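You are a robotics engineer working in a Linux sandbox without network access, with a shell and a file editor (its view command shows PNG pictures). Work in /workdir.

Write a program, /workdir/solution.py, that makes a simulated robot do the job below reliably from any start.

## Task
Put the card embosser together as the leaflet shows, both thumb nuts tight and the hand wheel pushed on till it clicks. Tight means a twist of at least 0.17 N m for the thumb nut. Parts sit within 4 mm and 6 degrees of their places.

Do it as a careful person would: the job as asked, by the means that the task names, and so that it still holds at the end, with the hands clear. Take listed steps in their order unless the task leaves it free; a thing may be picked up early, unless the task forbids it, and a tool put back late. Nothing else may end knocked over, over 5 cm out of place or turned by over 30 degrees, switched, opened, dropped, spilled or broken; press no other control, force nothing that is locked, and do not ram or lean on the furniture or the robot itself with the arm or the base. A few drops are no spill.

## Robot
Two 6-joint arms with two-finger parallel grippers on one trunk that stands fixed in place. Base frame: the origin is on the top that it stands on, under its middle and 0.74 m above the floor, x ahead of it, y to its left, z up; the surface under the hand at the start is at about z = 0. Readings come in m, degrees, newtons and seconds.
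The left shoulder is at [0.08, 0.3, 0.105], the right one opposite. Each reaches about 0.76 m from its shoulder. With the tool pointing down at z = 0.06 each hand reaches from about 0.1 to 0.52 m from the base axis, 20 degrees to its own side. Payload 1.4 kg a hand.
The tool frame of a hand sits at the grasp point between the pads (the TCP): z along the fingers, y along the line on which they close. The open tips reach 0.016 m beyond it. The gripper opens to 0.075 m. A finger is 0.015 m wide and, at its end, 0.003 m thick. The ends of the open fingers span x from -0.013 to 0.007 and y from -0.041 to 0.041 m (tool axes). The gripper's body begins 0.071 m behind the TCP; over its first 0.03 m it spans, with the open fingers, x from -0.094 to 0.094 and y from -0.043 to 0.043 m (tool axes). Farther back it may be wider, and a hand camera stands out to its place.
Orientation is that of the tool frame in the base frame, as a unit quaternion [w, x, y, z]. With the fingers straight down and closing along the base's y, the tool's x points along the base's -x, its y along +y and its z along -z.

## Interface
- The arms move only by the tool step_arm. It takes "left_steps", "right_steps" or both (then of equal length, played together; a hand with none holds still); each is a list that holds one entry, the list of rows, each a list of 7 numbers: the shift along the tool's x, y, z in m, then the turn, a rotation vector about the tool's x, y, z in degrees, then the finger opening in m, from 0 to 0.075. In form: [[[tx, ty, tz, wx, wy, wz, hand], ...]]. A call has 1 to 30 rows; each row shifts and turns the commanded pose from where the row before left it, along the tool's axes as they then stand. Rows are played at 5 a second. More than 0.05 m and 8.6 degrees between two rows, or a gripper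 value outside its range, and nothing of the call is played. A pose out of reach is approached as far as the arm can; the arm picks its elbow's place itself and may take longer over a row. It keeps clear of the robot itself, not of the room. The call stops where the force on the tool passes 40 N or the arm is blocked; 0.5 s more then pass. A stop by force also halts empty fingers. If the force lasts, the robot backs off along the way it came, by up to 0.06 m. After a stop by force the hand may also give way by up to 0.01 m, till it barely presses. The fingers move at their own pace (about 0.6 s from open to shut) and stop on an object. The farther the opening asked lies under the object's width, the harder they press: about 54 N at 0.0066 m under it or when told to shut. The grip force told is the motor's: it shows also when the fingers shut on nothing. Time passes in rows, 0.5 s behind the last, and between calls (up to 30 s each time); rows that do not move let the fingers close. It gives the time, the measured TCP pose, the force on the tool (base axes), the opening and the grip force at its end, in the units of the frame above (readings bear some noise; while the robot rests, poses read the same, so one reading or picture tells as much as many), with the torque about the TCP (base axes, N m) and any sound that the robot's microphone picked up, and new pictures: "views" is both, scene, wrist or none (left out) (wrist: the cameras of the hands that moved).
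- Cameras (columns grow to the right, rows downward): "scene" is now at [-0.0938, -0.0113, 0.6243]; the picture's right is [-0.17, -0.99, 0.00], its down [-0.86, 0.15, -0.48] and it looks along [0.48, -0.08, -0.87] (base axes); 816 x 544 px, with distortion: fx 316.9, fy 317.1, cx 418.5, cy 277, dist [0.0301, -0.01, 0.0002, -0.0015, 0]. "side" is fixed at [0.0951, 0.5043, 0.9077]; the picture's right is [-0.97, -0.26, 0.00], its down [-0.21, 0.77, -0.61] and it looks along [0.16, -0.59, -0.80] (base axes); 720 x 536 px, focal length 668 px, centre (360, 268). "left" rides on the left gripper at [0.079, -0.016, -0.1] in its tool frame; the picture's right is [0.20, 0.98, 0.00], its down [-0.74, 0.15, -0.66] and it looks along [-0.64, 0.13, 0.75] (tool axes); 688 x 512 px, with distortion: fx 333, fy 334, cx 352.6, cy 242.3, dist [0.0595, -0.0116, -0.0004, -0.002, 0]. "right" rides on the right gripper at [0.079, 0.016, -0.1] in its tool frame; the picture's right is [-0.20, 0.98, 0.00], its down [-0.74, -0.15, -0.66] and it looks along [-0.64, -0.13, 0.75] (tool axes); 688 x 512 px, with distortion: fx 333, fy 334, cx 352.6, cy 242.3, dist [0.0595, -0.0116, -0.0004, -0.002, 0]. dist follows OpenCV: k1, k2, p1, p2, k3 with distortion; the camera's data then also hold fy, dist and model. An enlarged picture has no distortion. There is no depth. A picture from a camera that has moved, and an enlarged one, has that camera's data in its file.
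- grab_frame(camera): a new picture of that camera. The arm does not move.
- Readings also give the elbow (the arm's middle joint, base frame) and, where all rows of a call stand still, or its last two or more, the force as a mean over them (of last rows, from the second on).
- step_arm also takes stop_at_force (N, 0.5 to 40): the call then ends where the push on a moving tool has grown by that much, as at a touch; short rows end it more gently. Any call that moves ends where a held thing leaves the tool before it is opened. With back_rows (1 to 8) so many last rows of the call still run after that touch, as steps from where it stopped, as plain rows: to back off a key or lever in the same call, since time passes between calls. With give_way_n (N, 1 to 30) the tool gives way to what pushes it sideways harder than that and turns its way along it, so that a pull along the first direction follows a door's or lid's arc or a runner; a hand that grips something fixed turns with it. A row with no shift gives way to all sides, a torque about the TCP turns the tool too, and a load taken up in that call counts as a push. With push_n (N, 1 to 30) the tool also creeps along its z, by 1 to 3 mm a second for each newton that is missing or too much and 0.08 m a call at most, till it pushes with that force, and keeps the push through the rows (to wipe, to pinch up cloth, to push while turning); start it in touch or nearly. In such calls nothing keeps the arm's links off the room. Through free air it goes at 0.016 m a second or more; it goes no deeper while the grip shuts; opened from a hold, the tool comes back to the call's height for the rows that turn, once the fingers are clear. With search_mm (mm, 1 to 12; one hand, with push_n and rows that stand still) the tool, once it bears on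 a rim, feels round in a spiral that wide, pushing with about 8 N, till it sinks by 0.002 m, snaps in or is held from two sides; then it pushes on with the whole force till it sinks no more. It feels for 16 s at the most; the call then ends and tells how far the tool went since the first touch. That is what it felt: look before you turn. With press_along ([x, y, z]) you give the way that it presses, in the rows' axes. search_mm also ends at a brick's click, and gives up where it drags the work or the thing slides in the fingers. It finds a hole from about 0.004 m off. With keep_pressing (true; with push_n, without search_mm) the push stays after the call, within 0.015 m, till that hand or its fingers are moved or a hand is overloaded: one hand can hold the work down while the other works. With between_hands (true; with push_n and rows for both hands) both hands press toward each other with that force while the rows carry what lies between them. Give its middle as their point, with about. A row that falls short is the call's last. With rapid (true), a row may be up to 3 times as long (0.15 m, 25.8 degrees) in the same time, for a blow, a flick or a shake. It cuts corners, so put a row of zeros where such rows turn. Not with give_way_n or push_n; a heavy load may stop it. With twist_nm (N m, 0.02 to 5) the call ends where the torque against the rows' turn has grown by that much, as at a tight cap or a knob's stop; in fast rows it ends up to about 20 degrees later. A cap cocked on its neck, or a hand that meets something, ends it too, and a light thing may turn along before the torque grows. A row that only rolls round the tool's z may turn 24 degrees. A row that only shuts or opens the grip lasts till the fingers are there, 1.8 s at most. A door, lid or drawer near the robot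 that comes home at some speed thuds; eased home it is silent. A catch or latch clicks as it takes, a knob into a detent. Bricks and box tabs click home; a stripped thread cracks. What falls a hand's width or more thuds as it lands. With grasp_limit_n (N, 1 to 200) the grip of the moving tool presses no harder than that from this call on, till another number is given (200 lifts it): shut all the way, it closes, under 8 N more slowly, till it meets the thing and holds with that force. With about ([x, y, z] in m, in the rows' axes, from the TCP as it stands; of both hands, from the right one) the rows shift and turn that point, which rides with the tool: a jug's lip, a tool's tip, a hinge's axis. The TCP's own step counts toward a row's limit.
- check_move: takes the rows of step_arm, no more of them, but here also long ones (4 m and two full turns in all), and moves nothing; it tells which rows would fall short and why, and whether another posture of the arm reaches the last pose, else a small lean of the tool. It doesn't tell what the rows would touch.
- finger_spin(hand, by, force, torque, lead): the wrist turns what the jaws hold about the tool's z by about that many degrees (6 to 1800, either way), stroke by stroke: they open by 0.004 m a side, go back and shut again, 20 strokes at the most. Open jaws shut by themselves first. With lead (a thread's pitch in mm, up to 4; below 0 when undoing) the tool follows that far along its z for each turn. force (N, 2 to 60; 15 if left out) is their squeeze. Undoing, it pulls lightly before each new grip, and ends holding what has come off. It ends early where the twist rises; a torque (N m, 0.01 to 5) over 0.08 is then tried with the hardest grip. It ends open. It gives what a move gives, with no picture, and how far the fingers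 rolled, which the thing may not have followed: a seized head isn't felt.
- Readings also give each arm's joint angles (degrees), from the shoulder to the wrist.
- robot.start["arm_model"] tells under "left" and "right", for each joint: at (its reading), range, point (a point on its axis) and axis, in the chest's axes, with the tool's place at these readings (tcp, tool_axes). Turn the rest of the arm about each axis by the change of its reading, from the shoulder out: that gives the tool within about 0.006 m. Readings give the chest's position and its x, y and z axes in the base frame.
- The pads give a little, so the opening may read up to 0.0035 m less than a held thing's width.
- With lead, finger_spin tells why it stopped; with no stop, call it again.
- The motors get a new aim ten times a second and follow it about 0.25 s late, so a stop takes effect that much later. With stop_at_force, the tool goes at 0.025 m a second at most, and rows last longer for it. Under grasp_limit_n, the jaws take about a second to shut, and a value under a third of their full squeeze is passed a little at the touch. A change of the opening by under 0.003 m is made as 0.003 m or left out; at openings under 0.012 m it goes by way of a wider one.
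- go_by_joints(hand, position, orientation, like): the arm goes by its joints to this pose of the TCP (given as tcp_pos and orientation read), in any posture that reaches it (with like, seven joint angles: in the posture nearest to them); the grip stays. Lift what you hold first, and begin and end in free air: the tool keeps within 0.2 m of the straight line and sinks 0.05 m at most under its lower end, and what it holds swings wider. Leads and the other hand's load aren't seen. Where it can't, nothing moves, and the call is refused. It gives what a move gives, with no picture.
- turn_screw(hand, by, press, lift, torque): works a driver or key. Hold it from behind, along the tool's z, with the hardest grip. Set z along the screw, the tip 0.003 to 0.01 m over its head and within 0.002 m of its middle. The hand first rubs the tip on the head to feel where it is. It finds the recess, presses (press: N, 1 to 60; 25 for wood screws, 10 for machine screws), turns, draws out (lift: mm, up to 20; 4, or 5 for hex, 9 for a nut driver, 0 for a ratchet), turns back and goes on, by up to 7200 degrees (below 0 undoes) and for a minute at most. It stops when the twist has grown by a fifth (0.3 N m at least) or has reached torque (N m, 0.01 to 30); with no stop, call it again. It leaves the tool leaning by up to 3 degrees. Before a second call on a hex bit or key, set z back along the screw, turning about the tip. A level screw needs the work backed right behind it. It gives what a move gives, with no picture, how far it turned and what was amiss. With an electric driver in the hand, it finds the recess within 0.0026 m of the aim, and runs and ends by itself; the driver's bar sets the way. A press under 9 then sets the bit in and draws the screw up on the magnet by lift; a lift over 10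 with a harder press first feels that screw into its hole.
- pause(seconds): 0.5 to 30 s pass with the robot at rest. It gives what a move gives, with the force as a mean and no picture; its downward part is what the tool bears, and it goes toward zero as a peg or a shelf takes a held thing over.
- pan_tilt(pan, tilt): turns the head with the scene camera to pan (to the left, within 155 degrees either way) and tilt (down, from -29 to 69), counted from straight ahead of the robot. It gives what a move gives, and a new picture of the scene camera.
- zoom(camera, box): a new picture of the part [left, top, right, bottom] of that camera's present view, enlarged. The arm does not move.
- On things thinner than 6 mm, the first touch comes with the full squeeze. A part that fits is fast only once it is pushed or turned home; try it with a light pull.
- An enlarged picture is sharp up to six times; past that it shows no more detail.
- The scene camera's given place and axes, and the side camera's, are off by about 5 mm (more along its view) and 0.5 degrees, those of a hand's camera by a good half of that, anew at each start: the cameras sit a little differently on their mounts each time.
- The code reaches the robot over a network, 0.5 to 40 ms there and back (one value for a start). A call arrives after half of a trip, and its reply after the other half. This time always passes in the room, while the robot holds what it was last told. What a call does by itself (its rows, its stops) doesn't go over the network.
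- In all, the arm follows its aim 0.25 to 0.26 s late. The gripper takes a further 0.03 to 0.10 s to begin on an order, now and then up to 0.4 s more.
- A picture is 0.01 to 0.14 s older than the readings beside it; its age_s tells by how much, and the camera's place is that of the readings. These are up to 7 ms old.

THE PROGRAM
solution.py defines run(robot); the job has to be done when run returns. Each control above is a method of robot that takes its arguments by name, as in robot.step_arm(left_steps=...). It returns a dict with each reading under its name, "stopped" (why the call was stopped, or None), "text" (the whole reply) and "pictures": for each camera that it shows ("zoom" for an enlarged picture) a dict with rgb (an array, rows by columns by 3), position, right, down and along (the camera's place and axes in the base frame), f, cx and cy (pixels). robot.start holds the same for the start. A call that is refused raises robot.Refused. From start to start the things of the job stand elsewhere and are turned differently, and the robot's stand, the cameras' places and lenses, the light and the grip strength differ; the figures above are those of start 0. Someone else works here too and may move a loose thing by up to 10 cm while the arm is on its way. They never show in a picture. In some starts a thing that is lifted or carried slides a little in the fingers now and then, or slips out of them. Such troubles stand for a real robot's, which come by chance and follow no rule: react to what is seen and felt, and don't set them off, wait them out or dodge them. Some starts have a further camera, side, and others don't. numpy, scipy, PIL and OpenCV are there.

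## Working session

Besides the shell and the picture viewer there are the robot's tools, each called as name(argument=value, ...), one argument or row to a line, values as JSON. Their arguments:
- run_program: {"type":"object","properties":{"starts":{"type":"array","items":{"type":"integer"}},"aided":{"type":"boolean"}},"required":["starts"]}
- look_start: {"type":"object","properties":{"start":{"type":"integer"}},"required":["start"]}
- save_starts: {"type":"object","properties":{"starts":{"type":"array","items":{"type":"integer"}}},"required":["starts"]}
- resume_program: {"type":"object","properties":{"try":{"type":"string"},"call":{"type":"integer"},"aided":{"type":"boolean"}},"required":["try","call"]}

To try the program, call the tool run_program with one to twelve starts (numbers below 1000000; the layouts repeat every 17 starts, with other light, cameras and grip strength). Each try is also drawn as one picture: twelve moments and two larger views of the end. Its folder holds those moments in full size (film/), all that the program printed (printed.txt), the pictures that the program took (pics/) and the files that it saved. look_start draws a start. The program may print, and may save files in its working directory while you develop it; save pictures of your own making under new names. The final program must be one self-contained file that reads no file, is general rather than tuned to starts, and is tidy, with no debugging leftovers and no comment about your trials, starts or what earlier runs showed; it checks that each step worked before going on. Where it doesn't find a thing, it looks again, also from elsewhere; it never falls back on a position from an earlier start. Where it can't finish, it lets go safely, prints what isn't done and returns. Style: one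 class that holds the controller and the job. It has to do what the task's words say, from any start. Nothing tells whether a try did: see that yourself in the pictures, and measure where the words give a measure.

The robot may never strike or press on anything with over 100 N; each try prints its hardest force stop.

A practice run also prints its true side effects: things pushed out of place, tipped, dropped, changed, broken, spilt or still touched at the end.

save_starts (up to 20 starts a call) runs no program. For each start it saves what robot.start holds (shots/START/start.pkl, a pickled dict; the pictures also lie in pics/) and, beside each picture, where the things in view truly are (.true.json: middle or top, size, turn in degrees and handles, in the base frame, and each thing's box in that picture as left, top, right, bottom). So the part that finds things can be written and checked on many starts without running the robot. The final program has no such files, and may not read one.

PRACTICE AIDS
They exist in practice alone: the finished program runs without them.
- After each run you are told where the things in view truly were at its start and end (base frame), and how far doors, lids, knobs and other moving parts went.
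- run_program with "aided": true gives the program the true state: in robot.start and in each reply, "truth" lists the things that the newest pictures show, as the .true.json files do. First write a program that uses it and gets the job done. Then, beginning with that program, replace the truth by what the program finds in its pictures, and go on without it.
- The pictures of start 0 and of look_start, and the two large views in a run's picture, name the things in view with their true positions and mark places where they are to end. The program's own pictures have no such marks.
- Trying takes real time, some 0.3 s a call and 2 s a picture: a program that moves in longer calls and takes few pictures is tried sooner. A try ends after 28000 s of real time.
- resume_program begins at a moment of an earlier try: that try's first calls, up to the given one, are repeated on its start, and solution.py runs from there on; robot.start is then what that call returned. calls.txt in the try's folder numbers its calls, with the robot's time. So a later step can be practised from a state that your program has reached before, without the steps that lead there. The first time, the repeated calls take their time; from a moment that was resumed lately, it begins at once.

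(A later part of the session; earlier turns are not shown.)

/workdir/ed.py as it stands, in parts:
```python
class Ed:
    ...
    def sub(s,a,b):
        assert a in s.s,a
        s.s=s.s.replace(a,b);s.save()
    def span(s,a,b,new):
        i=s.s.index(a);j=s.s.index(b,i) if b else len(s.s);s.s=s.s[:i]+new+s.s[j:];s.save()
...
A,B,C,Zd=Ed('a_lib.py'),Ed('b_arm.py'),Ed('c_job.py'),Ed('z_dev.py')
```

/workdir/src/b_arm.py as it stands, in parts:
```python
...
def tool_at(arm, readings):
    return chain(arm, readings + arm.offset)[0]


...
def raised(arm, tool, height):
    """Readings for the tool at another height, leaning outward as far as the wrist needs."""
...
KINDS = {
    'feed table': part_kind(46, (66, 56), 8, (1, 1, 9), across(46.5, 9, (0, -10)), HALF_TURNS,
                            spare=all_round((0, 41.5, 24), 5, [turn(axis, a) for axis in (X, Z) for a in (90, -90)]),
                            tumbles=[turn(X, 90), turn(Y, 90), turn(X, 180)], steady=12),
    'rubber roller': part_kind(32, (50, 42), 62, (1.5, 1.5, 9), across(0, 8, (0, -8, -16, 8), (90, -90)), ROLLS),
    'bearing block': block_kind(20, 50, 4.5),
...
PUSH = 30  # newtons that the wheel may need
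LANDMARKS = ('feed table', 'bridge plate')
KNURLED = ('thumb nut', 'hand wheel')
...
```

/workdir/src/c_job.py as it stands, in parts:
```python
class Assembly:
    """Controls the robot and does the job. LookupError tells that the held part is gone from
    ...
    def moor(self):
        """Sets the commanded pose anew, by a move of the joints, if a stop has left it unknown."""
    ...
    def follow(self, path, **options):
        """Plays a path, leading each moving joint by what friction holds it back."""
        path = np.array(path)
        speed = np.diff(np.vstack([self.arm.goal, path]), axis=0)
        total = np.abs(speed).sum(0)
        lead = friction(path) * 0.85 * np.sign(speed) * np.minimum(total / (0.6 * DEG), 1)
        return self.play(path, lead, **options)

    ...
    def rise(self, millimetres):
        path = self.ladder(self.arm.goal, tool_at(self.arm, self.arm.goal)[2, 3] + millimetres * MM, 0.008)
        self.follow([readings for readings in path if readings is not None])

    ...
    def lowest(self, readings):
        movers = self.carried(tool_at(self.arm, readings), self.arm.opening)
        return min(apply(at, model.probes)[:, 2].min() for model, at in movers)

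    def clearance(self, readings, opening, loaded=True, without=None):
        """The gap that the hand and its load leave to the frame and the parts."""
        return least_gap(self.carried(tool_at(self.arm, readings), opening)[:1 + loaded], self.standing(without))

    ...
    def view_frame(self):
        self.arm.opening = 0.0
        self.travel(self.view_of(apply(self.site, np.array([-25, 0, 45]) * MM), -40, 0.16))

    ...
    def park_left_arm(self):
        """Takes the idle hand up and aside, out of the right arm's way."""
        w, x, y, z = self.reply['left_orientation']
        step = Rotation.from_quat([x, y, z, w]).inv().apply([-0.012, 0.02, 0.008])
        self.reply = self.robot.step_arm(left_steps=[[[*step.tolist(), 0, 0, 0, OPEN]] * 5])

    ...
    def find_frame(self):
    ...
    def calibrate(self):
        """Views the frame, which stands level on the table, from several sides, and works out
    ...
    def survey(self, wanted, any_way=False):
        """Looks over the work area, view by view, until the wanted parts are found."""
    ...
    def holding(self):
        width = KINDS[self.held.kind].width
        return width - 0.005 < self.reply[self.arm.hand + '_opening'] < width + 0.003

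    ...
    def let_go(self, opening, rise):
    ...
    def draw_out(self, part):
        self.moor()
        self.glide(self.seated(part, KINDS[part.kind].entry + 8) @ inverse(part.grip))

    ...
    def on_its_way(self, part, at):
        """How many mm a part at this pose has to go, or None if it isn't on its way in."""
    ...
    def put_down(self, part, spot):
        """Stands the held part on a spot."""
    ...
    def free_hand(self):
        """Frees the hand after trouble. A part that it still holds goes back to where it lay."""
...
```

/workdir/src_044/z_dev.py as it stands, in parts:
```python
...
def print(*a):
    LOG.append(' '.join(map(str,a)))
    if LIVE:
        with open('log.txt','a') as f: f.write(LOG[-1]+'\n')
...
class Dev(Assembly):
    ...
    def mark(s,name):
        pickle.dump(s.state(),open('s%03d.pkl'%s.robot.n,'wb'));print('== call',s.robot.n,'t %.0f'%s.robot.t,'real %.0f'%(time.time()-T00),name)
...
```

```bash
cd /workdir; sed -n 480,975p src/c_job.py
```

```text
        return self.easiest(kind.twins, ease_with)

    def choose_grip(self, part, at, ease_there, spare=()):
        """The grip that suits both the part lying at a pose and the place where it goes."""
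        kind, best = KINDS[part.kind], Record(score=-99.0, ease=-99.0)
        for grip in [*kind.grips, *spare]:
            if best.score >= 3.5 - grip.cost:
                break
            ease, twin = self.easiest(kind.twins, lambda twin: self.ease_at(part, at @ twin @ grip.tool))
            if ease > -8 and ease - grip.cost > best.score:
                onward, there = ease_there(grip.tool)
                if min(ease, onward) - grip.cost > best.score:
                    best = Record(score=min(ease, onward) - grip.cost, ease=min(ease, onward), tool=grip.tool,
                                  twin=twin, there=there)
        return best

    # ------------------------------------------------------------ taking a part

    def see_lying(self, part, margin, reach, doubt=False):
        """Measures a part where it should lie. In doubt, all other ways of lying are tried too."""
        pic, firmness = self.look(self.around(part, margin)), belief((8, 8, 3), (1, 1, 8))
        found = self.measure(pic, part, levelled(part, part.pose), firmness, reach)
        if doubt or not found or found.match < 0.75:
            other = self.search(pic, part, attitudes_of(part, True), 0.025, [apply(part.pose, part.model.middle)[:2]])
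            other = other and self.measure(pic, part, levelled(part, likest(part, other.pose, part.pose)), firmness, 3)
            if other and (not found or other.evidence > 1.25 * found.evidence):
                found, part.votes = other, 0.0
        part.pose = found and found.pose
        self.check_ends(pic, part)
        return found

    def see_grip(self, pic):
        """Finds how the held part lies in the fingers now."""
        part, tool = self.held, self.tool()
        firmness = belief((5, 1.5, 5), (3, 10, 3), tool)
        if part.gauged is not None:
            firmness = belief((3, 3, 0.02), 0.2, pic.eye)
        for swing in (0, 12, -12, 25, -25):
            at = tool @ turn(Y, swing, np.array([0, 0, 0.008])) @ part.grip
            found = self.measure(pic, part, at, firmness, 10, pic.eye[:3, 2])
            if found and found.match > 0.7:
                part.grip = inverse(tool) @ found.pose
                return found
        return None

    def holding(self):
        width = KINDS[self.held.kind].width
        return width - 0.005 < self.reply[self.arm.hand + '_opening'] < width + 0.003

    def take(self, part, plan):
        """Grips the part as planned. False if it doesn't lie where it was seen."""
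        kind = KINDS[part.kind]
        part.pose = planned = part.pose @ plan.twin
        self.attempt = part.pose @ plan.tool
        self.arm.opening = kind.spread[0]
        self.hover(self.attempt, 50)
        if not self.see_lying(part, 25, 15, doubt=part.lay is not None):
            return False
        ease = self.ease([part.pose @ plan.tool], kind.spread[0], part)
        if not near(part.pose, planned, 12, 6) or ease < min(plan.ease, 2) - 1.5:
            return False
        self.glide(shift(0, 0, 30) @ part.pose @ plan.tool)
        self.glide(shift(0, 0, 3) @ part.pose @ plan.tool)
        for attempt in range(4):
            if not self.see_lying(part, 15, 8):
                self.rise(50)
                return False
            print('  grasp miss',fmt(inverse(part.pose @ plan.tool)@self.tool()))#DEV
            if not near(part.pose, planned, 20, 15):
                raise RuntimeError(f'the {part.kind} lies otherwise than it seemed')
            if near(part.pose @ plan.tool, self.tool(), 1.5 + 0.5 * attempt, 2 + 0.5 * attempt):
                break
            self.settle(readings_for(self.arm, part.pose @ plan.tool))
        else:
            raise RuntimeError(f"the fingers don't get to the {part.kind}")
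        self.set_fingers(kind.width - 0.008)
        self.held, part.lay, part.grip = part, part.pose, inverse(self.tool()) @ part.pose
        self.arm.empty_sag = self.arm.sag.copy()
        print('  gripped',self.reply['right_opening'],self.reply['right_gripper_force'])#DEV
        if not self.holding():
            self.let_go(kind.spread[0], 50)
            raise RuntimeError(f"the {part.kind} isn't between the fingers")
        return True

    def let_go(self, opening, rise):
        part = self.held
        part.pose, part.gauged, self.held = self.tool() @ part.grip, None, None
        self.arm.goal = self.readings()
        self.play([self.arm.goal])
        self.set_fingers(opening)
        self.arm.sag = self.arm.empty_sag
        self.rise(rise)

    # ------------------------------------------------------------ putting a part in

    def sunk(self, readings, millimetres):
        """The readings after the shoulder alone has lowered the tool: at the frame's
        height that is straight down, and friction holds the other joints still."""
        return readings - np.eye(6)[1] * millimetres * MM / chain(self.arm, readings)[1][2, 1]

    def see_both(self, part):
        """Measures the held part and the frame in one picture."""
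        pic = self.look(self.around(part, 35) if part.kind.endswith('block') else None)
        if part.kind == 'thumb nut':
            self.see_frame(pic)
            pic = self.look(self.around(part, 20))
        if not self.see_grip(pic):
            raise RuntimeError(f"the {part.kind} isn't to be seen in the fingers")
        if part.kind != 'thumb nut':
            self.see_frame(pic)
        return pic

    def astray(self, part, at, back):
        """How far, along the frame's axes, the part's leading points are off their way in."""
        probes = part.coarse.probes
        lead = probes @ part.twin[:3, :3].T @ KINDS[part.kind].way
        front = probes[lead < lead.min() + MM]
        off = (apply(at, front) - apply(self.seated(part, back), front)) @ self.frame.pose[:3, :3]
        return off[np.abs(off).argmax(0), range(3)]

    def advanced(self, part, readings, millimetres):
        """The readings after the held part has gone so far along its way in."""
        if part.kind != 'hand wheel':
            return self.sunk(readings, millimetres)
        step = pose(place=-self.frame.pose[:3, 1] * millimetres * MM)
        return readings_for(self.arm, step @ tool_at(self.arm, readings))

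    def line_up(self, part, gap=5.0):
        """Brings the held part to rest gap mm before its way in."""
        kind = KINDS[part.kind]
        for attempt in range(10):
            touch = readings_for(self.arm, self.seated(part, kind.entry) @ inverse(part.grip))
            goal = self.advanced(part, touch, -gap)
            if attempt == 0:
                self.follow(between(self.arm, self.arm.goal, goal, 0.008))
            self.settle(goal)
            self.see_both(part)
            height = self.before_seat(part) - kind.entry
            off = self.astray(part, tool_at(self.arm, self.advanced(part, self.readings(), height)) @ part.grip, kind.entry)
            print('  line up',self.robot.n,'height %.1f'%height,'off',off/MM,'joints',(self.readings()-goal)/DEG,'grip',fmt(part.grip))#DEV
            if (np.abs(off) < kind.play * (1 + attempt / 10)).all():
                break
        return height

    def before_seat(self, part):
        """How many mm the held part still has to go."""
        off = (self.tool() @ part.grip - self.seated(part))[:3, 3]
        return off @ self.frame.pose[:3, :3] @ KINDS[part.kind].way / MM

    def work_to(self, target, shake=1.0):
        """Takes the tool straight to a pose, shaking the joints so that the part finds its way."""
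        start = tool_at(self.arm, self.arm.goal)
        step = difference(target, start)
        count = 2 * int(norm(step[:3]) / 0.008) + 4
        shares = np.minimum(np.arange(1, count + 5) / count, 1)
        path = np.repeat([readings_for(self.arm, moved(start, step * share)) for share in shares], 2, axis=0)
        swings = np.repeat(np.r_[[shake] * count, 0.9, 0.7, 0.5, 0] * (-1) ** np.arange(count + 4), 2)
        self.play(path, np.outer(swings, SHAKE) * friction(path))

    def work_in(self, part, back, shake=1.0):
        self.work_to(self.seated(part, back) @ inverse(part.grip), shake)

    def sink(self, millimetres, far_enough=lambda: False):
        """Lowers the tool by the shoulder alone, ever more firmly, until it is far enough down."""
        goal = self.sunk(self.arm.goal, millimetres)
        for lead in (0.1, 0.7, 1.3):
            self.play([goal] * 3, np.eye(6)[1] * (friction(goal) + lead * DEG))
            if far_enough():
                return

    def press(self, wheel, back, force):
        """Presses the held wheel along the stub, back mm before its seat. Each joint is led by
        what the force bends it, so the soft wrist keeps the wheel square."""
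        at = self.seated(wheel, back)
        goal = readings_for(self.arm, at @ inverse(wheel.grip))
        self.shake(goal, bend(self.arm, goal, at[:3, 3], -at[:3, 1] * force))

    def gauge(self, nut):
        """Sets the held nut's flat on the tip of the stud, to learn how far off the camera it is."""
        entry = KINDS[nut.kind].entry
        for _ in range(3):
            self.glide(self.seated(nut, entry + 6) @ inverse(nut.grip) @ shift(0, 7, 0))
            self.settle()
            self.sink(11)
            eye = self.see_both(nut).eye[:3, 3]
            at = self.tool() @ nut.grip
            sight, rise = apply(at, nut.model.middle) - eye, entry - self.before_seat(nut)
            at = pose(place=sight / sight[2] * rise * MM) @ at
            aside = norm((inverse(self.seated(nut)) @ at)[:2, 3]) / MM
            print('  gauge %.1f aside %.1f'%(-rise,aside))#DEV
            if 4.5 < aside < 11 and abs(rise) < 6:
                nut.gauged = nut.grip = inverse(self.tool()) @ at
            self.rise(12)
            if nut.gauged is not None:
                return
        raise RuntimeError("the thumb nut doesn't meet its stud")

    def enter(self, part):
        """Lines the held part up and starts it on its way in. False if it stays out."""
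        kind = KINDS[part.kind]
        if part.kind == 'thumb nut':
            part.gauged = None
            self.gauge(part)
        if part.kind == 'hand wheel':
            self.line_up(part, 3)
            self.press(part, kind.entry - 2, 1.2)
        else:
            self.sink(self.line_up(part, 5) + 7, lambda: self.before_seat(part) < kind.entry - 4)
            for shake in (1.2, 1.7):
                if self.before_seat(part) > kind.entry - 4:
                    self.work_in(part, kind.entry - 10, shake)
                    print('  shaken',shake,'in %.1f'%(kind.entry-self.before_seat(part)))#DEV
        self.see_both(part)
        print('  seen in %.1f'%(kind.entry-self.before_seat(part)))#DEV
        return self.before_seat(part) < kind.entry - 3.3

    def lower_in(self, part):
        """Works the entered part down. False unless it gets far enough to be let go."""
        kind = KINDS[part.kind]
        self.work_in(part, kind.short or -4)
        print('  down %.1f'%self.before_seat(part),self.reply['right_contact_force'])#DEV
        pic = self.look()
        self.see_frame(pic)
        self.see_grip(pic)
        print('  seen down %.1f'%self.before_seat(part))#DEV
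        return self.before_seat(part) < kind.entry - max(3.3, kind.entry / 2 - 2.5)

    def push_home(self, wheel):
        """Pushes the wheel on, ever harder, until it clicks, and lets go of it."""
        self.clicked = False
        for force in (3, 3, 12, 17, 21, 25, PUSH):
            self.press(wheel, max(self.before_seat(wheel) - 2, 1), force)
            print('  push',force,'%.1f'%self.before_seat(wheel),self.reply['right_contact_force'])#DEV
            if self.clicked or self.arm.adrift:
                break
            self.see_frame(self.look())
        self.press(wheel, self.before_seat(wheel), 0)
        self.let_go(KINDS[wheel.kind].spread[1], 70)

    def draw_out(self, part):
        self.moor()
        self.glide(self.seated(part, KINDS[part.kind].entry + 8) @ inverse(part.grip))

    def insert(self, part):
        """Takes the held part to its seat and lets go of it there."""
        kind = KINDS[part.kind]
        self.rise(30)
        self.attempt = self.seated(part, kind.entry + 12) @ inverse(part.grip)
        self.hover(self.seated(part, kind.entry + kind.hover) @ inverse(part.grip))
        self.settle()
        self.see_both(part)
        if part.kind == 'thumb nut':
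            self.see_stud(part)
        for _ in range(5):
            if self.enter(part):
                if part.kind == 'hand wheel':
                    return self.push_home(part)
                if self.lower_in(part):
                    return self.let_go(kind.spread[1], kind.entry + 25)
            self.draw_out(part)
        raise RuntimeError(f"the {part.kind} won't go in")

    def on_its_way(self, part, at):
        """How many mm a part at this pose has to go, or None if it isn't on its way in."""
        kind = KINDS[part.kind]
        off = apply(inverse(self.frame.pose), at[:3, 3]) - part.seat[:3, 3]
        along = off @ kind.way
        if norm(off - along * kind.way) < 0.003 and -0.003 < along < (kind.entry - 2) * MM:
            return along / MM
        return None

    def inspect(self, part):
        """Finds where a part has got to that was let go in the frame, from up to three sides."""
        left, best, back = part.pose, None, 6 if part.kind == 'thumb nut' else 0
        for yaw in (None, -20, 60):
            part.pose = left
            if yaw is not None:
                self.arm.opening = OPEN
                self.travel(self.view_of(left[:3, 3], yaw))
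            pic = self.look(self.around(part, 50))
            self.see_frame(pic)
            for at in (self.seated(part, back), left):
                found = self.measure(pic, part, at, belief(3, 3), 5)
                print('  placed',self.robot.n,found and ('%.2f %.2f'%(found.match,found.share),fmt(inverse(self.seated(part))@found.pose)))#DEV
                if found and near(found.pose, self.seated(part, back), 3, 4):
                    part.pose = found.pose
                    return self.check_ends(pic, part)
                best = max(filter(None, (best, found)), key=lambda option: option.match, default=None)
        part.pose = best and best.pose

    def sits(self, part):
        return (part.pose is not None and near(part.pose, self.seated(part), 3, 4)
                and (self.clicked or part.kind != 'hand wheel'))

    def stroke_for(self, nut):
        """The tool's poses, from the seated nut, through the widest clockwise stroke."""
        x, y, _ = apply(inverse(self.frame.pose), self.arm.points[0]) - nut.seat[:3, 3]
        outward = np.arctan2(-y, -x) / DEG
        for half in (60, 45, 30, 20):
            for tilt in (10, 15, 20, 25):
                tools = [self.frame.pose @ nut.seat @ grasp(outward + yaw, tilt, (0, 0, 9.5), 3.5)
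                         for yaw in np.arange(half, -half - 1, -5)]
                if self.ease([shift(0, 0, 7) @ tool for tool in tools[::2]], KINDS[nut.kind].spread[1], nut) > 1:
                    print('  stroke',half,tilt)#DEV
                    return [inverse(self.frame.pose @ nut.seat) @ tool for tool in tools]
        raise RuntimeError("the thumb nut can't be turned")

    def height_of(self, nut, guess):
        """Measures how many mm the nut stands above its seat. None if it isn't on its stud."""
        pic = self.look(self.around(nut, 45))
        self.see_frame(pic)
        found = self.measure(pic, nut, self.seated(nut, guess), belief((0.3, 0.3, 3), 0.5), 3)
        return found and (inverse(self.seated(nut)) @ found.pose)[2, 3] / MM

    def tighten(self, nut, height):
        """Turns the nut down its stud, stroke by stroke, until it twice withstands the torque."""
        spread, stroke, firm = KINDS[nut.kind].spread[1], self.stroke_for(nut), 0

        def path():
            return [readings_for(self.arm, self.seated(nut, height, np.eye(4)) @ tool) for tool in stroke]

        self.arm.opening = spread
        self.hover(tool_at(self.arm, path()[0]), 25)
        self.see_frame(self.look())
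        self.follow(between(self.arm, self.arm.goal, path()[0], 0.008))
        for count in range(70):
            self.settle(path()[0])
            if count % 4 == 0:
                seen = self.height_of(nut, height)
                print('  stroke',count,'height %.1f'%height,seen)#DEV
                height = height if seen is None else seen
            self.set_fingers(0.0, 32)
            start = self.tool()
            stopped = not self.follow(path()[1:], twist_nm=0.25)
            turned = -difference(self.tool(), start)[5] / DEG
            if stopped: print('  stopped after %.0f'%turned,self.reply['right_moment'])#DEV
            firm = (firm + 1 if turned < 25 else 1) if stopped else 0
            height = max(height - turned / 360, 0)
            nut.pose = self.seated(nut, height)
            self.set_fingers(spread)
            self.moor()
            if firm == 2:
                break
            self.follow(path()[:round(turned / 5)][::-2] + path()[:1])
        seen = self.height_of(nut, 0)
        print('  final',seen)#DEV
        self.rise(30)
        nut.pose = None if seen is None else self.seated(nut, seen)
        if firm < 2:
            raise RuntimeError("the thumb nut doesn't get tight")

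    def staging_for(self, part):
        """The best way to stand the part on the bare table: upright, to be gripped anew as its
        seat needs, or else as near to upright as one move gets it."""
        kind, best = KINDS[part.kind], Record(ease=-99.0)
        now = np.argmax([max(lie[2] @ (part.pose @ twin)[2] for twin in kind.twins) for lie in kind.lies])
        for lie, (x, y) in product(kind.lies[:now + 1], SPOTS):
            if best.ease > (0 if (x, y) == SPOTS[0] else 1.5):
                break
            spot = self.site @ shift(x, y, 0)
            plan = self.choose_grip(part, part.pose, lambda grip: self.ease_set_down(part, spot, lie, grip), kind.spare)
            if plan.ease > best.ease and now == 0:
                plan.ease = min(plan.ease, self.seating_for(part, part, plan.there).ease)
            best = max(best, plan, key=lambda option: option.ease)
        return best

    def seating_for(self, part, lying, at):
        """The best grip that takes a thing, lying at a pose, to the part's seat."""
        return self.choose_grip(lying, at, lambda grip: self.ease_seated(part, grip))

    def put_down(self, part, spot):
        """Stands the held part on a spot."""
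        self.rise(30)
        self.hover(spot @ inverse(part.grip), 25)
        self.see_grip(self.look(self.around(part, 25)))
        self.glide(shift(0, 0, 6) @ spot @ inverse(part.grip))
        self.settle()
        self.sink(8)
        self.let_go(KINDS[part.kind].spread[0], 40)
        self.see_lying(part, 25, 15, doubt=True)

    def plan_for(self, part):
        """The best grip for a part, for which a like part that lies better may stand in."""
        options = [(self.seating_for(part, other, other.pose), other) for other in self.parts
                   if other.kind == part.kind and other.fitted is None and other.pose is not None]
        plan, other = max(options, key=lambda option: option[0].score)
        part.pose, other.pose = other.pose, part.pose
        return plan

    def bring(self, part):
        """Moves a part from where it lies into the frame, or else to where it is easier to grip."""
        plan = self.plan_for(part)
        print('  plan',part.kind,'ease %.1f'%plan.ease,plan.ease>-99 and fmt(plan.tool@turn(Y,180)),fmt(part.pose))#DEV
        staging = self.staging_for(part) if plan.ease < 1 else plan
        if staging is not plan: print('  stage','%.1f'%staging.ease,staging.ease>-99 and (fmt(part.pose@staging.twin@staging.tool@turn(Y,180)),fmt(staging.there),fmt(staging.there@staging.tool@turn(Y,180))))#DEV
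        if staging.ease > max(plan.ease + 1, -1.5):
            if self.take(part, staging):
                self.put_down(part, staging.there)
        elif plan.ease < -1.5:
            part.pose = None
            raise RuntimeError(f'the {part.kind} is out of reach')
        elif self.take(part, plan):
            part.twin = plan.there
            self.insert(part)
            self.inspect(part)

    def push_again(self, wheel):
        """Grips the wheel where it is, on its stub, and pushes it on."""
        plan = self.seating_for(wheel, wheel, wheel.pose)
        wheel.pose, wheel.twin = self.seated(wheel, self.on_its_way(wheel, wheel.pose), np.eye(4)), plan.there
        plan.twin = wheel.twin
        if self.take(wheel, plan):
            self.push_home(wheel)
            self.inspect(wheel)

    def fit_part(self, part):
        """One go at fitting a part, from wherever it lies."""
        def started(kind):
            return part.kind == kind and part.pose is not None and self.on_its_way(part, part.pose) is not None

        if part.pose is None:
            self.survey([part], any_way=True)
        if part.pose is None and part.lay is not None:
            part.pose = self.seated(part)
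            self.inspect(part)
            if self.sits(part):
                return self.note_fitted(part)
        if part.pose is None:
            raise RuntimeError(f"the {part.kind} isn't to be found")
        if started('hand wheel'):
            self.push_again(part)
        elif not started('thumb nut'):
            self.bring(part)
        if started('thumb nut'):
            self.tighten(part, self.on_its_way(part, part.pose))
        if self.sits(part):
            self.note_fitted(part)

    def note_fitted(self, part):
        part.fitted, part.pose = inverse(self.frame.pose) @ self.seated(part), self.seated(part)
        if part.kind in LANDMARKS + ('thumb nut',):
            self.take_landmark(part if part.kind in LANDMARKS else self.parts[7])

    def free_hand(self):
        """Frees the hand after trouble. A part that it still holds goes back to where it lay."""
        part = self.held
        self.moor()
        if part is None:
            self.rise(40)
        elif not self.holding():
            self.let_go(self.arm.opening, 40)
            part.pose = None
        elif self.on_its_way(part, self.tool() @ part.grip) is None:
            self.put_down(part, part.lay)
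        elif part.kind == 'hand wheel':
            self.let_go(KINDS[part.kind].spread[1], 70)
        else:
            self.draw_out(part)
            self.put_down(part, part.lay)

    def assemble(self):
        if self.frame.pose is None:#DEV
            self.park_left_arm()
            self.find_frame()
            self.calibrate()
            self.survey(self.parts)
        troubled = False
        for part in self.parts:
            for _ in range(14):
                if part.fitted is not None:#DEV
                    break#DEV
                self.mark(part.kind)#DEV
                try:
                    if troubled:
                        self.free_hand()
                    troubled, self.attempt = False, None
                    self.fit_part(part)
                except (LookupError, RuntimeError, self.robot.Refused) as trouble:
                    if type(trouble) not in (LookupError,RuntimeError,self.robot.Refused): raise#DEV
                    print(f'Trying again: {trouble}.')
                    if self.attempt is not None and isinstance(trouble, RuntimeError):
                        self.mishaps.append(self.attempt)
                    troubled = True
                if part.fitted is not None:
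                    break
            else:
                raise RuntimeError(f"the {part.kind} can't be fitted")

    def run(self):
        self.assemble()
        self.view_frame()


def run(robot):
    Assembly(robot).run()
```

```bash
cd /workdir; cat src/a_lib.py; cat lg.sh sm.sh ed.py
```

```text
"""Puts the card embosser together with the right arm, guided by its wrist camera.

Things are found by fitting the edges of their models to the camera's pictures. A held part
and the frame are measured in the same picture, so the arm's own errors drop out of each fit.
Poses are 4x4 matrices in metres; model sizes are written in millimetres.
"""
from itertools import islice, product
from types import SimpleNamespace as Record

import cv2
import numpy as np
from numpy.lib.stride_tricks import sliding_window_view
from scipy.optimize import least_squares
from scipy.spatial.transform import Rotation

MM = 1e-3
DEG = np.pi / 180
X, Y, Z = np.eye(3)


# ---------------------------------------------------------------- rigid motions

def rotation(vector):
    return cv2.Rodrigues(np.asarray(vector, float))[0]


def rotation_vector(matrix):
    return Rotation.from_matrix(matrix[:3, :3]).as_rotvec()


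def pose(axes=np.eye(3), place=(0, 0, 0)):
    matrix = np.eye(4)
    matrix[:3, :3], matrix[:3, 3] = axes, place
    return matrix


def shift(*millimetres):
    return pose(place=np.ravel(millimetres) * MM)


def turn(axis, degrees, about=np.zeros(3)):
    axes = rotation(axis * degrees * DEG)
    return pose(axes, about - axes @ about)


def inverse(matrix):
    return pose(matrix[:3, :3].T, -matrix[:3, :3].T @ matrix[:3, 3])


def apply(matrix, points):
    return points @ matrix[:3, :3].T + matrix[:3, 3]


def difference(new, old):
    """Shift and rotation vector that lead from one pose to another."""
    return np.r_[new[:3, 3] - old[:3, 3], rotation_vector(new[:3, :3] @ old[:3, :3].T)]


def near(one, other, millimetres, degrees):
    step = difference(one, other)
    return norm(step[:3]) < millimetres * MM and norm(step[3:]) < degrees * DEG


def moved(matrix, step):
    return pose(rotation(step[3:]) @ matrix[:3, :3], matrix[:3, 3] + step[:3])


def norm(vectors):
    return np.linalg.norm(vectors, axis=-1)


def unit(vectors):
    return vectors / (norm(vectors)[..., None] + 1e-12)


# ---------------------------------------------------------------- shapes

def solid(corners, faces, smooth=()):
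    """A convex piece. Its smooth edges show only where they form the outline."""
    corners = np.asarray(corners, float) * MM
    planes, owners = [], {}
    for index, face in enumerate(faces):
        rim = corners[face] - corners[face[0]]
        normal = unit(np.cross(rim, np.roll(rim, -1, 0)).sum(0) / MM ** 2)
        normal *= np.sign(normal @ (corners[face[0]] - corners.mean(0)))
        planes.append([*normal, -normal @ corners[face[0]]])
        for ends in zip(face, np.roll(face, -1)):
            owners.setdefault(tuple(sorted(ends)), []).append(normal)
    edges = [(corners[a], corners[b], *sides, (a, b) not in smooth)
             for (a, b), sides in owners.items()]
    middle = corners.mean(0)
    return Record(edges=edges, corners=corners, planes=np.array(planes), middle=middle,
                  radius=norm(corners - middle).max())


def stack(*sections, axis=2, smooth=False):
    """The convex piece through outlines, each given as (points, place on the axis)."""
    n, m = len(sections[0][0]), len(sections)
    corners = [np.roll([*point, at], axis + 1) for outline, at in sections for point in outline]
    faces = [list(range(n)), list(range((m - 1) * n, m * n))]
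    faces += [[j + i, j + (i + 1) % n, j + n + (i + 1) % n, j + n + i]
              for j in range(0, (m - 1) * n, n) for i in range(n)]
    return solid(corners, faces, {(i, i + n) for i in range((m - 1) * n)} if smooth else ())


def rectangle(x0, x1, y0, y1):
    return [(x0, y0), (x1, y0), (x1, y1), (x0, y1)]


def circle(radius, at=(0, 0), n=24):
    angles = np.arange(n) * 2 * np.pi / n
    return at + np.c_[np.cos(angles), np.sin(angles)] * radius * 2 / (1 + np.cos(np.pi / n))


def prism(outline, low, high, axis=2):
    return stack((outline, low), (outline, high), axis=axis)


def box(x0, x1, y0, y1, z0, z1):
    return prism(rectangle(x0, x1, y0, y1), z0, z1)


def lathe(*profile, at=(0, 0), axis=2, n=24):
    return stack(*[(circle(r, at, n), h) for r, h in profile], axis=axis, smooth=True)


def lines(pairs, normal):
    """Edges drawn on a surface, without a body of their own."""
    return Record(planes=None, edges=[(np.multiply(a, MM), np.multiply(b, MM), normal, normal, True)
                                      for a, b in pairs])


def loop(outline, at, side=1, axis=2):
    points = np.array([np.roll([*point, at], axis + 1) for point in outline])
    return lines(zip(points, np.roll(points, -1, 0)), side * np.eye(3)[axis])


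def placed(piece, at):
    axes = at[:3, :3]
    edges = [(apply(at, a), apply(at, b), axes @ one, axes @ other, sharp) for a, b, one, other, sharp in piece.edges]
    if piece.planes is None:
        return Record(edges=edges, planes=None)
    return Record(edges=edges, planes=piece.planes @ inverse(at), corners=apply(at, piece.corners),
                  middle=apply(at, piece.middle), radius=piece.radius)


def shape(pieces, spacing=1.0, rough=0.4):
    """Pieces joined to a model, with points along its edges and inside it. The real edges may
    lie rough mm off them."""
    start, end, one, other, sharp = map(np.array, zip(*[e for p in pieces for e in p.edges]))
    counts = np.maximum(1, norm(end - start) / (spacing * MM)).astype(int)
    edge = np.repeat(np.arange(len(counts)), counts)
    along = np.concatenate([(np.arange(count) + 0.5) / count for count in counts])
    points = start[edge] + along[:, None] * (end - start)[edge]
    solids = [piece for piece in pieces if piece.planes is not None]
    random, inside = np.random.default_rng(0), np.zeros((0, 3))
    if solids:
        sizes = np.array([np.sort(np.ptp(s.corners, axis=0))[1:].prod() for s in solids]) ** 1.5
        inside = np.array([s.middle + 0.7 * (random.choice(s.corners) - s.middle)
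                           for s in random.choice(solids, 40, p=sizes / sizes.sum())])
    middle = (points.min(0) + points.max(0)) / 2
    probes = np.vstack([points[::max(1, round(3 / spacing))]] + [piece.middle for piece in solids])
    return Record(points=points, tangents=unit(end - start)[edge], sharp=sharp[edge],
                  sides=np.stack([one[edge], other[edge]]), solids=solids, inside=inside,
                  probes=probes, middle=middle, radius=norm(points - middle).max(), rough=rough * MM)


def gap_between(first, first_pose, second, second_pose, enough=0.03):
    """How far two shapes stand apart (below zero: overlap), up to enough."""
    least = enough
    for a, a_pose, b, b_pose in ((first, first_pose, second, second_pose),
                                 (second, second_pose, first, first_pose)):
        points = apply(inverse(b_pose) @ a_pose, a.probes)
        points = points[norm(points - b.middle) < b.radius + least]
        for piece in b.solids if len(points) else ():
            near = points[norm(points - piece.middle) < piece.radius + max(least, 0)]
            if len(near):
                least = min(least, (near @ piece.planes[:, :3].T + piece.planes[:, 3]).max(1).min())
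    return least


def least_gap(movers, obstacles, enough=0.02):
    """The least gap, up to enough, between two lists of shapes with their poses."""
    for mover in movers:
        for obstacle in obstacles:
            enough = gap_between(*mover, *obstacle, enough)
    return enough


# ---------------------------------------------------------------- models

def frame_pieces():
    """X leads away from the robot, Y along the rollers to the left, Z up from the table."""
    pieces = [box(-87.6, 51.6, -72.35, 72.35, 0, 11.3)]
    for s in (1, -1):
        pieces += [prism([(12, t * 6.5), (12, t * 30), (100, t * 30), (100, t * 8.5), (96.8, t * 6.5)],
                         s * 54, s * 66, axis=1) for t in (1, -1)]
        pieces += [box(-7.5, 7.5, s * 53.99, s * 66.01, 12, 38),
                   prism([(s * 54, 12), (s * 50.4, 12), (s * 50.4, 33), (s * 54, 36.2)], -14, 14, axis=0),
                   lathe((3, 100), (3, 118.5), (2, 119.5), at=(s * 17, s * 60), n=16),
                   box(-80, -28, s * 36, s * 47, 12, 20),
                   loop(rectangle(-78, -30, s * 38, s * 45), 20)]
        pieces += [loop(circle(3.7, (x, s * 62.7), 16), 13.5) for x in (-78.2, 41.8)]
    return pieces


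def block_pieces(height):
    return [box(-11, 11, 6.6, 9.7, 0, height), box(-11, 11, -6.6, -9.7, 0, height),
            box(-6, 6, -6.8, 6.8, 0.01, height - 0.01)]


def part_pieces(kind):
    """Each part in the attitude that it has in the finished embosser."""
    if kind == 'feed table':
        return [box(-22, 22, -43, 43, 45, 48)] + [
            box(-21.99, 21.99, s * 40, s * 43.01, 0, 47.99) for s in (1, -1)]
    if kind == 'rubber roller':
        return [lathe((16, -48), (16, 48), axis=1, n=32), lathe((6, -70), (6, -48), axis=1),
                lathe((6, 48), (6, 72), axis=1), lathe((4, 72), (4, 87), (2, 90), axis=1)]
    if kind == 'fluted roller':
        return [lathe((12.8, -49.6), (16, -47.8), (16, 47.8), (12.8, 49.6), axis=1, n=32)] + [
            lathe((6, s * 49.6), (6, s * 70), axis=1) for s in (1, -1)]
    if kind == 'bridge plate':
        return [box(-26, 26, -73, 73, 0, 8)] + [loop(circle(4, (s * 17, s * 60), 16), 8) for s in (1, -1)]
    if kind == 'thumb nut':
        return [lathe((12.7, 4), (12.7, 13), n=32), lathe((12, 13), (12, 14), n=32), lathe((9.8, 0), (9.8, 4), n=32), loop(circle(3.35, n=16), 14)]
    if kind == 'hand wheel':
        return [lathe((24, -9), (25.6, -7), (25.6, 7), (24, 9), axis=1, n=32)] + [
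            loop(circle(r), s * 9, s, axis=1) for s, r in ((1, 19.8), (1, 7.9), (1, 4.3), (-1, 4.3))]
    return block_pieces({'bearing block': 20, 'pressure block': 18}[kind])


def hand_pieces(opening):
    """The gripper in tool axes: two fingers, its body and the camera on its stalk."""
    half, pieces = opening / MM / 2, []
    for s in (1, -1):
        tip, knee, root = [(rectangle(back, 7, s * half, s * (half + thick)), z) for back, thick, z in
                           ((-5.5, 2.8, 15.7), (-28.8, 7.5, -11), (-70, 26, -58))]
        pieces += [stack(tip, knee), stack(knee, root), box(-93, -30, s * half, s * (half + 27), -62, -50)]
    return pieces + [box(-94, 15, -44, 44, -100, -58), box(-120, 10, -43, 43, -190, -100),
                     box(10, 70, 4, 28, -135, -105),
                     prism([(-108, 70), (-94, 86), (-108, 98), (-114, 98), (-124, 84)], -2, 35, axis=1)]


def finger_outline(opening):
    """The stretches of the fingers' edges that the wrist camera sees against the room."""
    pairs = []
    for s in (1, -1):
        tip_out, knee, root, tip_in, heel, back = [
            np.array([x, s * (opening / MM / 2 + y), z]) for x, y, z in
            ((7, 2.77, 15.7), (7, 7.5, -11), (7, 24.6, -52), (7, 0, 15.7), (-5.5, -0.3, 15.7),
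             (-64.6, 2.7, -52))]
        pairs += [(a + u * (b - a), a + v * (b - a)) for a, b, u, v in (
            (tip_out, knee, 0.05, 0.95), (knee, root, 0.05, 0.6), (tip_in, tip_out, 0.3, 0.7),
            (tip_in, heel, 0.15, 0.85), (heel, back, 0.04, 0.6))]
    return shape([lines(pairs, X)], 0.7)


# Bounds of log(red / green), log(blue / green) and log(brightness), against the table's grey.
BRASS = [((0.1, -4, -3), (0.68, -0.5, 1)), ((-0.07, -4, 0), (0.11, -0.2, 1))]  # plain and glaring
COLOURS = {
    'frame': [((-1, -0.18, -3), (-0.18, 0.15, 1))],
    'feed table': [((0.17, -0.1, -3), (0.68, 0.32, 1))],
    'rubber roller': [((-0.15, -0.2, -4), (0.25, 0.25, -0.65))],
    'fluted roller': [((-0.1, -0.2, -1.5), (0.16, 0.1, 1))],
    'bearing block': BRASS,
    'pressure block': [((0.62, -0.35, -3), (2, 0.4, 1))],
    'bridge plate': [((-0.14, -0.1, -0.4), (0.1, 0.12, 1))],
    'thumb nut': BRASS,
    'hand wheel': [((-0.02, 0.2, -3), (0.6, 1.2, 1))],
}


# ---------------------------------------------------------------- pictures

def picture(shot, eye, white=None):
    """An undistorted shot, taken by a camera at the pose eye."""
    image = cv2.GaussianBlur(shot['rgb'].astype(np.float32), (0, 0), 0.8)
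    tone = np.log(np.dstack([(image[..., [0, 2]] + 3) / (image[..., 1:2] + 3), image.mean(2) + 3]))
    if white is None:
        grey = (image.min(2) > 70) & (image.max(2) < 250) & (np.abs(tone[..., :2]).max(2) < 0.25)
        white = np.median(tone[grey], axis=0) if grey.any() else np.array([0, 0, 5.1])
    return Record(image=image, tone=tone - white, white=white, eye=eye, f=shot['f'], maps={},
                  centre=np.array([shot['cx'], shot['cy']]) - 0.5, size=np.array(image.shape[1::-1]))


def project(pic, points):
    local = apply(inverse(pic.eye), points)
    return local[..., :2] / np.maximum(local[..., 2:], 0.01) * pic.f + pic.centre


def ray(pic, pixel):
    return pic.eye[:3, :3] @ np.r_[(pixel - pic.centre) / pic.f, 1]


def in_picture(pic, pixels):
    return ((pixels > 3) & (pixels < pic.size - 4)).all(-1)


def hidden(pic, points, model, at):
    """Which of the points lie behind the model."""
    back = inverse(at)
    eye = apply(back, pic.eye[:3, 3])
    rays = apply(back, points) - eye
    lengths, rays = norm(rays), unit(rays)
    behind = np.zeros(len(points), bool)
    for piece in model.solids:
        offset = piece.middle - eye
        reach = rays @ offset
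        near = np.flatnonzero(~behind & (offset @ offset - reach ** 2 < piece.radius ** 2)
                              & (reach - piece.radius < lengths))
        if len(near):
            slope = rays[near] @ piece.planes[:, :3].T
            slope[np.abs(slope) < 1e-9] = 1e-9
            cut = -(piece.planes[:, :3] @ eye + piece.planes[:, 3] + 0.05 * MM) / slope
            enter, leave = np.where(slope < 0, cut, 0).max(1), np.where(slope > 0, cut, 9).min(1)
            behind[near] = (0 < enter) & (enter < leave) & (enter < lengths[near])
    return behind


def visible(pic, model, at, blockers=()):
    """The model's edge points that show, and their share of those that face the camera."""
    facing = (model.sides * (apply(inverse(at), pic.eye[:3, 3]) - model.points)).sum(2) > 0
    shown = np.flatnonzero(np.where(model.sharp, facing.any(0), facing[0] != facing[1]))
    shown = shown[~hidden(pic, apply(at, model.points[shown]), model, at)]
    total = len(shown)
    shown = shown[in_picture(pic, project(pic, apply(at, model.points[shown])))]
    for blocker in blockers:
        shown = shown[~hidden(pic, apply(at, model.points[shown]), *blocker)]
    return shown, len(shown) / max(total, 1)


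def edge_pixels(pic, model, at, shown):
    """Where edge points fall in the picture, and the edges' normals there."""
    pixels = project(pic, apply(at, model.points[shown]))
    along = unit(project(pic, apply(at, model.points[shown] + 1e-4 * model.tangents[shown])) - pixels)
    return pixels, along[:, ::-1] * (-1, 1)


def edges_across(pic, pixels, normals, reach):
    """Offsets and strengths of the four strongest edges across each point."""
    steps = np.arange(-reach - 2.0, reach + 3)
    profile = 0
    for side in (-2, 0, 2):
        spots = (pixels + side * normals[:, ::-1] * (1, -1))[:, None] + steps[:, None] * normals[:, None]
        profile += cv2.remap(pic.image, spots.astype(np.float32), None, cv2.INTER_LINEAR,
                             borderMode=cv2.BORDER_REPLICATE) / 3
    slope = norm(profile[:, 2:] - profile[:, :-2]) / 2
    before, here, after = slope[:, :-2], slope[:, 1:-1], slope[:, 2:]
    strength = here * 8 / np.sqrt(profile[:, 2:-2].mean(2) + 4)
    strength[(here < before) | (here <= after) | (strength < 2)] = 0
    offsets = steps[2:-2] + 0.5 * (before - after) / np.minimum(before - 2 * here + after, -1e-6)
    best = np.argsort(-strength, axis=1)[:, :4]
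    return np.take_along_axis(offsets, best, 1), np.take_along_axis(strength, best, 1)


def belief(millimetres, degrees, axes=np.eye(3)):
    """How firmly a fit keeps to its expected pose, from the errors expected along the axes."""
    spread = np.r_[np.broadcast_to(millimetres, 3) * MM, np.broadcast_to(degrees, 3) * DEG]
    both = np.kron(np.eye(2), axes[:3, :3])
    return both @ np.diag(spread ** -2.0) @ both.T


def fit(pic, model, at, firmness, blockers=(), expected=None, widths=(6, 4, 2.5, 1.5, 1)):
    """Draws the model onto the picture's edges. Gives its pose, the share of its edges that
    shows, the share of those that match, and by how many the matching points outweigh the rest."""
    middle = pose(place=model.middle)
    expected = (at if expected is None else expected) @ middle
    for width in widths:
        shown, share = visible(pic, model, at, blockers)
        if len(shown) < 12:
            return Record(pose=at, share=share, match=0.0, evidence=0)
        start, normals = edge_pixels(pic, model, at, shown)
        offsets, strengths = edges_across(pic, start, normals, int(2.5 * width + 2))
        rows = np.arange(len(shown))
        for _ in range(5):
            points = apply(at, model.points[shown])
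            misses = offsets - ((project(pic, points) - start) * normals).sum(1)[:, None]
            weights = np.minimum(strengths / 8, 1) / (1 + (misses / width) ** 2) ** 2
            best = weights.argmax(1)
            miss, weight = misses[rows, best], weights[rows, best] / (10 * max(width / 2, 0.7) ** 2)
            local = apply(inverse(pic.eye), points)
            pull = np.c_[normals, -(normals * local[:, :2]).sum(1) / local[:, 2]] * pic.f / local[:, 2:]
            pull = pull @ pic.eye[:3, :3].T
            jacobian = np.c_[pull, np.cross(points - apply(at, model.middle), pull)]
            step = np.linalg.solve(jacobian.T @ (jacobian * weight[:, None]) + firmness,
                                   jacobian.T @ (weight * miss) + firmness @ difference(expected, at @ middle))
            at = moved(at @ middle, step) @ inverse(middle)
    found = (np.abs(miss) < max(1.5, model.rough * pic.f / local[:, 2].mean())) & (weight > 0)
    return Record(pose=at, share=share, match=found.mean(), evidence=found.sum() - 1.5 * (~found).sum())


def painted(pic, kind):
    """Which pixels have the colour of that kind of thing."""
    if kind not in pic.maps:
        within = [((pic.tone > low) & (pic.tone < high)).all(2) for low, high in COLOURS[kind]]
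        pic.maps[kind] = np.any(within, 0).astype(np.float32)
    return pic.maps[kind]


def colour_share(pic, kind, model, at, blockers=()):
    points = apply(at, model.inside)
    for blocker in blockers:
        points = points[~hidden(pic, points, *blocker)]
    pixels = project(pic, points)
    columns, rows = np.round(pixels[in_picture(pic, pixels)]).astype(int).T
    return painted(pic, kind)[rows, columns].mean() if len(rows) else 0.0


def windows(pic, kind, level, half):
    """Shrunk maps of edges in eight directions and of the kind's colour, as sliding windows."""
    def shrunk(image):
        return cv2.resize(image, None, fx=1 / level, fy=1 / level, interpolation=cv2.INTER_AREA)

    if (kind, level, half) not in pic.maps:
        small = shrunk(np.sqrt(pic.image + 4) * 2)
        gx, gy = cv2.Sobel(small, -1, 1, 0), cv2.Sobel(small, -1, 0, 1)
        xx, xy, yy = (gx * gx).sum(2), (gx * gy).sum(2), (gy * gy).sum(2)
        maps = [np.clip((np.cos(a) * (xx - yy) + 2 * np.sin(a) * xy) / (xx + yy + 9), 0, 1) ** 2
                * np.minimum((xx + yy) / 100, 1) ** 0.25 for a in np.arange(8) * np.pi / 4]
        maps.append(shrunk(painted(pic, kind)) if kind else np.ones_like(xx))
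        maps = np.pad(np.float32(maps), ((0, 0), (half, half + 2), (half, half + 2)))
        pic.maps[kind, level, half] = sliding_window_view(maps, (2 * half + 1,) * 2, axis=(1, 2))
    return pic.maps[kind, level, half]


def slide(pic, kind, model, at, reach, blockers=(), level=2, across=Z):
    """The best shift of the model by up to reach pixels, square to across, and its score."""
    shown, share = visible(pic, model, at, blockers)
    inside = project(pic, apply(at, model.inside))
    inside = inside[in_picture(pic, inside)]
    if len(shown) < 12 or (kind and not len(inside)):
        return Record(pose=at, score=0.0, share=0.0)
    pixels, normals = edge_pixels(pic, model, at, shown[::max(1, len(shown) // 200)])
    half = int(reach / level) + 1
    maps = windows(pic, kind, level, half)
    direction = np.round(np.arctan2(normals[:, 1], normals[:, 0]) * 8 / np.pi).astype(int) % 8
    weight = (np.bincount(direction, minlength=8) + 8.0)[direction] ** -0.5
    columns, rows = ((pixels + 0.5) // level).astype(int).T
    score = np.tensordot(weight / weight.sum(), maps[direction, rows, columns], 1)
    if kind:
        columns, rows = ((inside + 0.5) // level).astype(int).T
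        score *= 0.25 + 0.75 * maps[8, rows, columns].mean(0)
    steps = np.linspace(-1, 1, 2 * half + 1)
    score *= 1 - 0.05 * (steps[:, None] ** 2 + steps ** 2)
    row, column = np.unravel_index(score.argmax(), score.shape)
    spot, eye = apply(at, model.points[shown]).mean(0), pic.eye[:3, 3]
    way = ray(pic, project(pic, spot) + level * (np.array([column, row]) - half))
    step = eye + way * ((spot - eye) @ across) / (way @ across) - spot
    return Record(pose=pose(place=step) @ at, score=score[row, column], share=share)
#!/bin/sh
# lg.sh RUN: compact log
grep -v "None hardest\|grasp miss\|search\|landmark\|  sunk\|  stroke [0-9]* h\|gripped\|^ *File\|~~\|\^\^\|^ \[\|^\[\[" /workdir/runs/$1/log.txt | sed 's/ joints .*//; s/the commanded pose.*//; s/  */ /g' | cut -c1-${2:-150}
#!/bin/sh
# sm.sh RUNPREFIX: notable events per start
for d in /workdir/runs/$1_start*; do r=$(basename $d); echo "--- $r $(tail -1 $d/log.txt)"; /workdir/lg.sh $r 130 | grep -i "trying\|NONE\|^ !\|shaken 1.7\|Error" | grep -v "torque grew\|heard: snap" | uniq -c | sed 's/^ *1 //; s/^ *//' | head -${2:-14} | tr '\n' ';' | cut -c1-900; echo; done
class Ed:
    def __init__(s,p): s.p='/workdir/src/'+p;s.s=open(s.p).read()
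    def sub(s,a,b):
        assert a in s.s,a
        s.s=s.s.replace(a,b);s.save()
    def span(s,a,b,new):
        i=s.s.index(a);j=s.s.index(b,i) if b else len(s.s);s.s=s.s[:i]+new+s.s[j:];s.save()
    def save(s): open(s.p,'w').write(s.s)
A,B,C,Zd=Ed('a_lib.py'),Ed('b_arm.py'),Ed('c_job.py'),Ed('z_dev.py')
```

```bash
cd /workdir; cp -r src src_046; cat > /tmp/e.py <<'EOF'
from ed import *
C.span("    def free_hand(self):", None, '''    def free_hand(self):
        """Frees the hand after trouble. A part that it still holds goes back to where it lay."""
        part = self.held
        self.moor()
        if part is None:
            self.rise(40)
        elif not self.holding():
            self.let_go(self.arm.opening, 40)
            part.pose = None
        elif self.on_its_way(part, self.tool() @ part.grip) is None:
            self.put_down(part, part.lay)
        elif part.kind == 'hand wheel':
            self.let_go(KINDS[part.kind].spread[1], 70)
        else:
            self.draw_out(part)
            self.put_down(part, part.lay)

    def set_down_here(self):
        """Lowers a held part straight down onto whatever is under it, and lets go."""
        if self.held:
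            self.moor()
            tool, opening, path = tool_at(self.arm, self.arm.goal), self.arm.opening, [self.arm.goal]
            for height in np.arange(tool[2, 3], 0, -0.003):
                readings = raised(self.arm, tool, height)
                if readings is None or min(self.lowest(readings) - 0.002, self.clearance(readings, opening)) < 0:
                    break
                path.append(readings)
            self.follow(path)
            self.let_go(KINDS[self.held.kind].spread[1], 40)

    def withdraw(self):
        """Takes the empty hand up and away from the embosser."""
        if self.site is not None:
            self.view_frame()
        self.rise(90)

    def manages(self, step, *arguments):
        """Does a step. False if it has run into trouble."""
        try:
            step(*arguments)
        except (LookupError, RuntimeError, self.robot.Refused) as trouble:
            if type(trouble) not in (LookupError,RuntimeError,self.robot.Refused): raise#DEV
            print(f'Trouble: {trouble}.')
            if self.attempt is not None and isinstance(trouble, RuntimeError):
                self.mishaps.append(self.attempt)
            return False
        finally:
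            self.attempt = None
        return True

    def recover(self, part):
        """Empties the hand after a failed go, and has the part looked for anew unless it's in the frame."""
        if not self.manages(self.free_hand) and not self.manages(self.free_hand):
            self.set_down_here()
        if part.pose is not None and self.on_its_way(part, part.pose) is None:
            part.pose = None

    def prepare(self):
        if self.site is not None: return#DEV
        self.park_left_arm()
        self.find_frame()
        self.calibrate()
        self.survey(self.parts)

    def assemble(self):
        self.prepare()
        for part in self.parts:
            for _ in range(GOES):
                if part.fitted is None:
                    self.mark(part.kind)#DEV
                    if not self.manages(self.fit_part, part):
                        self.recover(part)
            if part.fitted is None:
                raise RuntimeError(f"the {part.kind} can't be fitted")

    def run(self):
        if not self.manages(self.assemble):
            self.manages(self.set_down_here)
        self.manages(self.withdraw)
        left = [part.kind for part in self.parts if part.fitted is None]
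        print(f"Not fitted: {', '.join(left)}." if left else 'The embosser is together.')


def run(robot):
    Assembly(robot).run()
''')
B.sub("LANDMARKS = (", "GOES = 14  # at fitting one part\nLANDMARKS = (")
EOF
python3 /tmp/e.py 2>&1 || (cp /tmp/e.py e_.py; python3 e_.py); ls; tail -5 src/c_job.py
```

```text
__pycache__
dev
ed.py
lg.sh
mk.sh
mont.py
pics
res.sh
runs
shots
sm.sh
solution.py
src
src_038
src_042
src_044
src_046
start0
v
        print(f"Not fitted: {', '.join(left)}." if left else 'The embosser is together.')


def run(robot):
    Assembly(robot).run()
```

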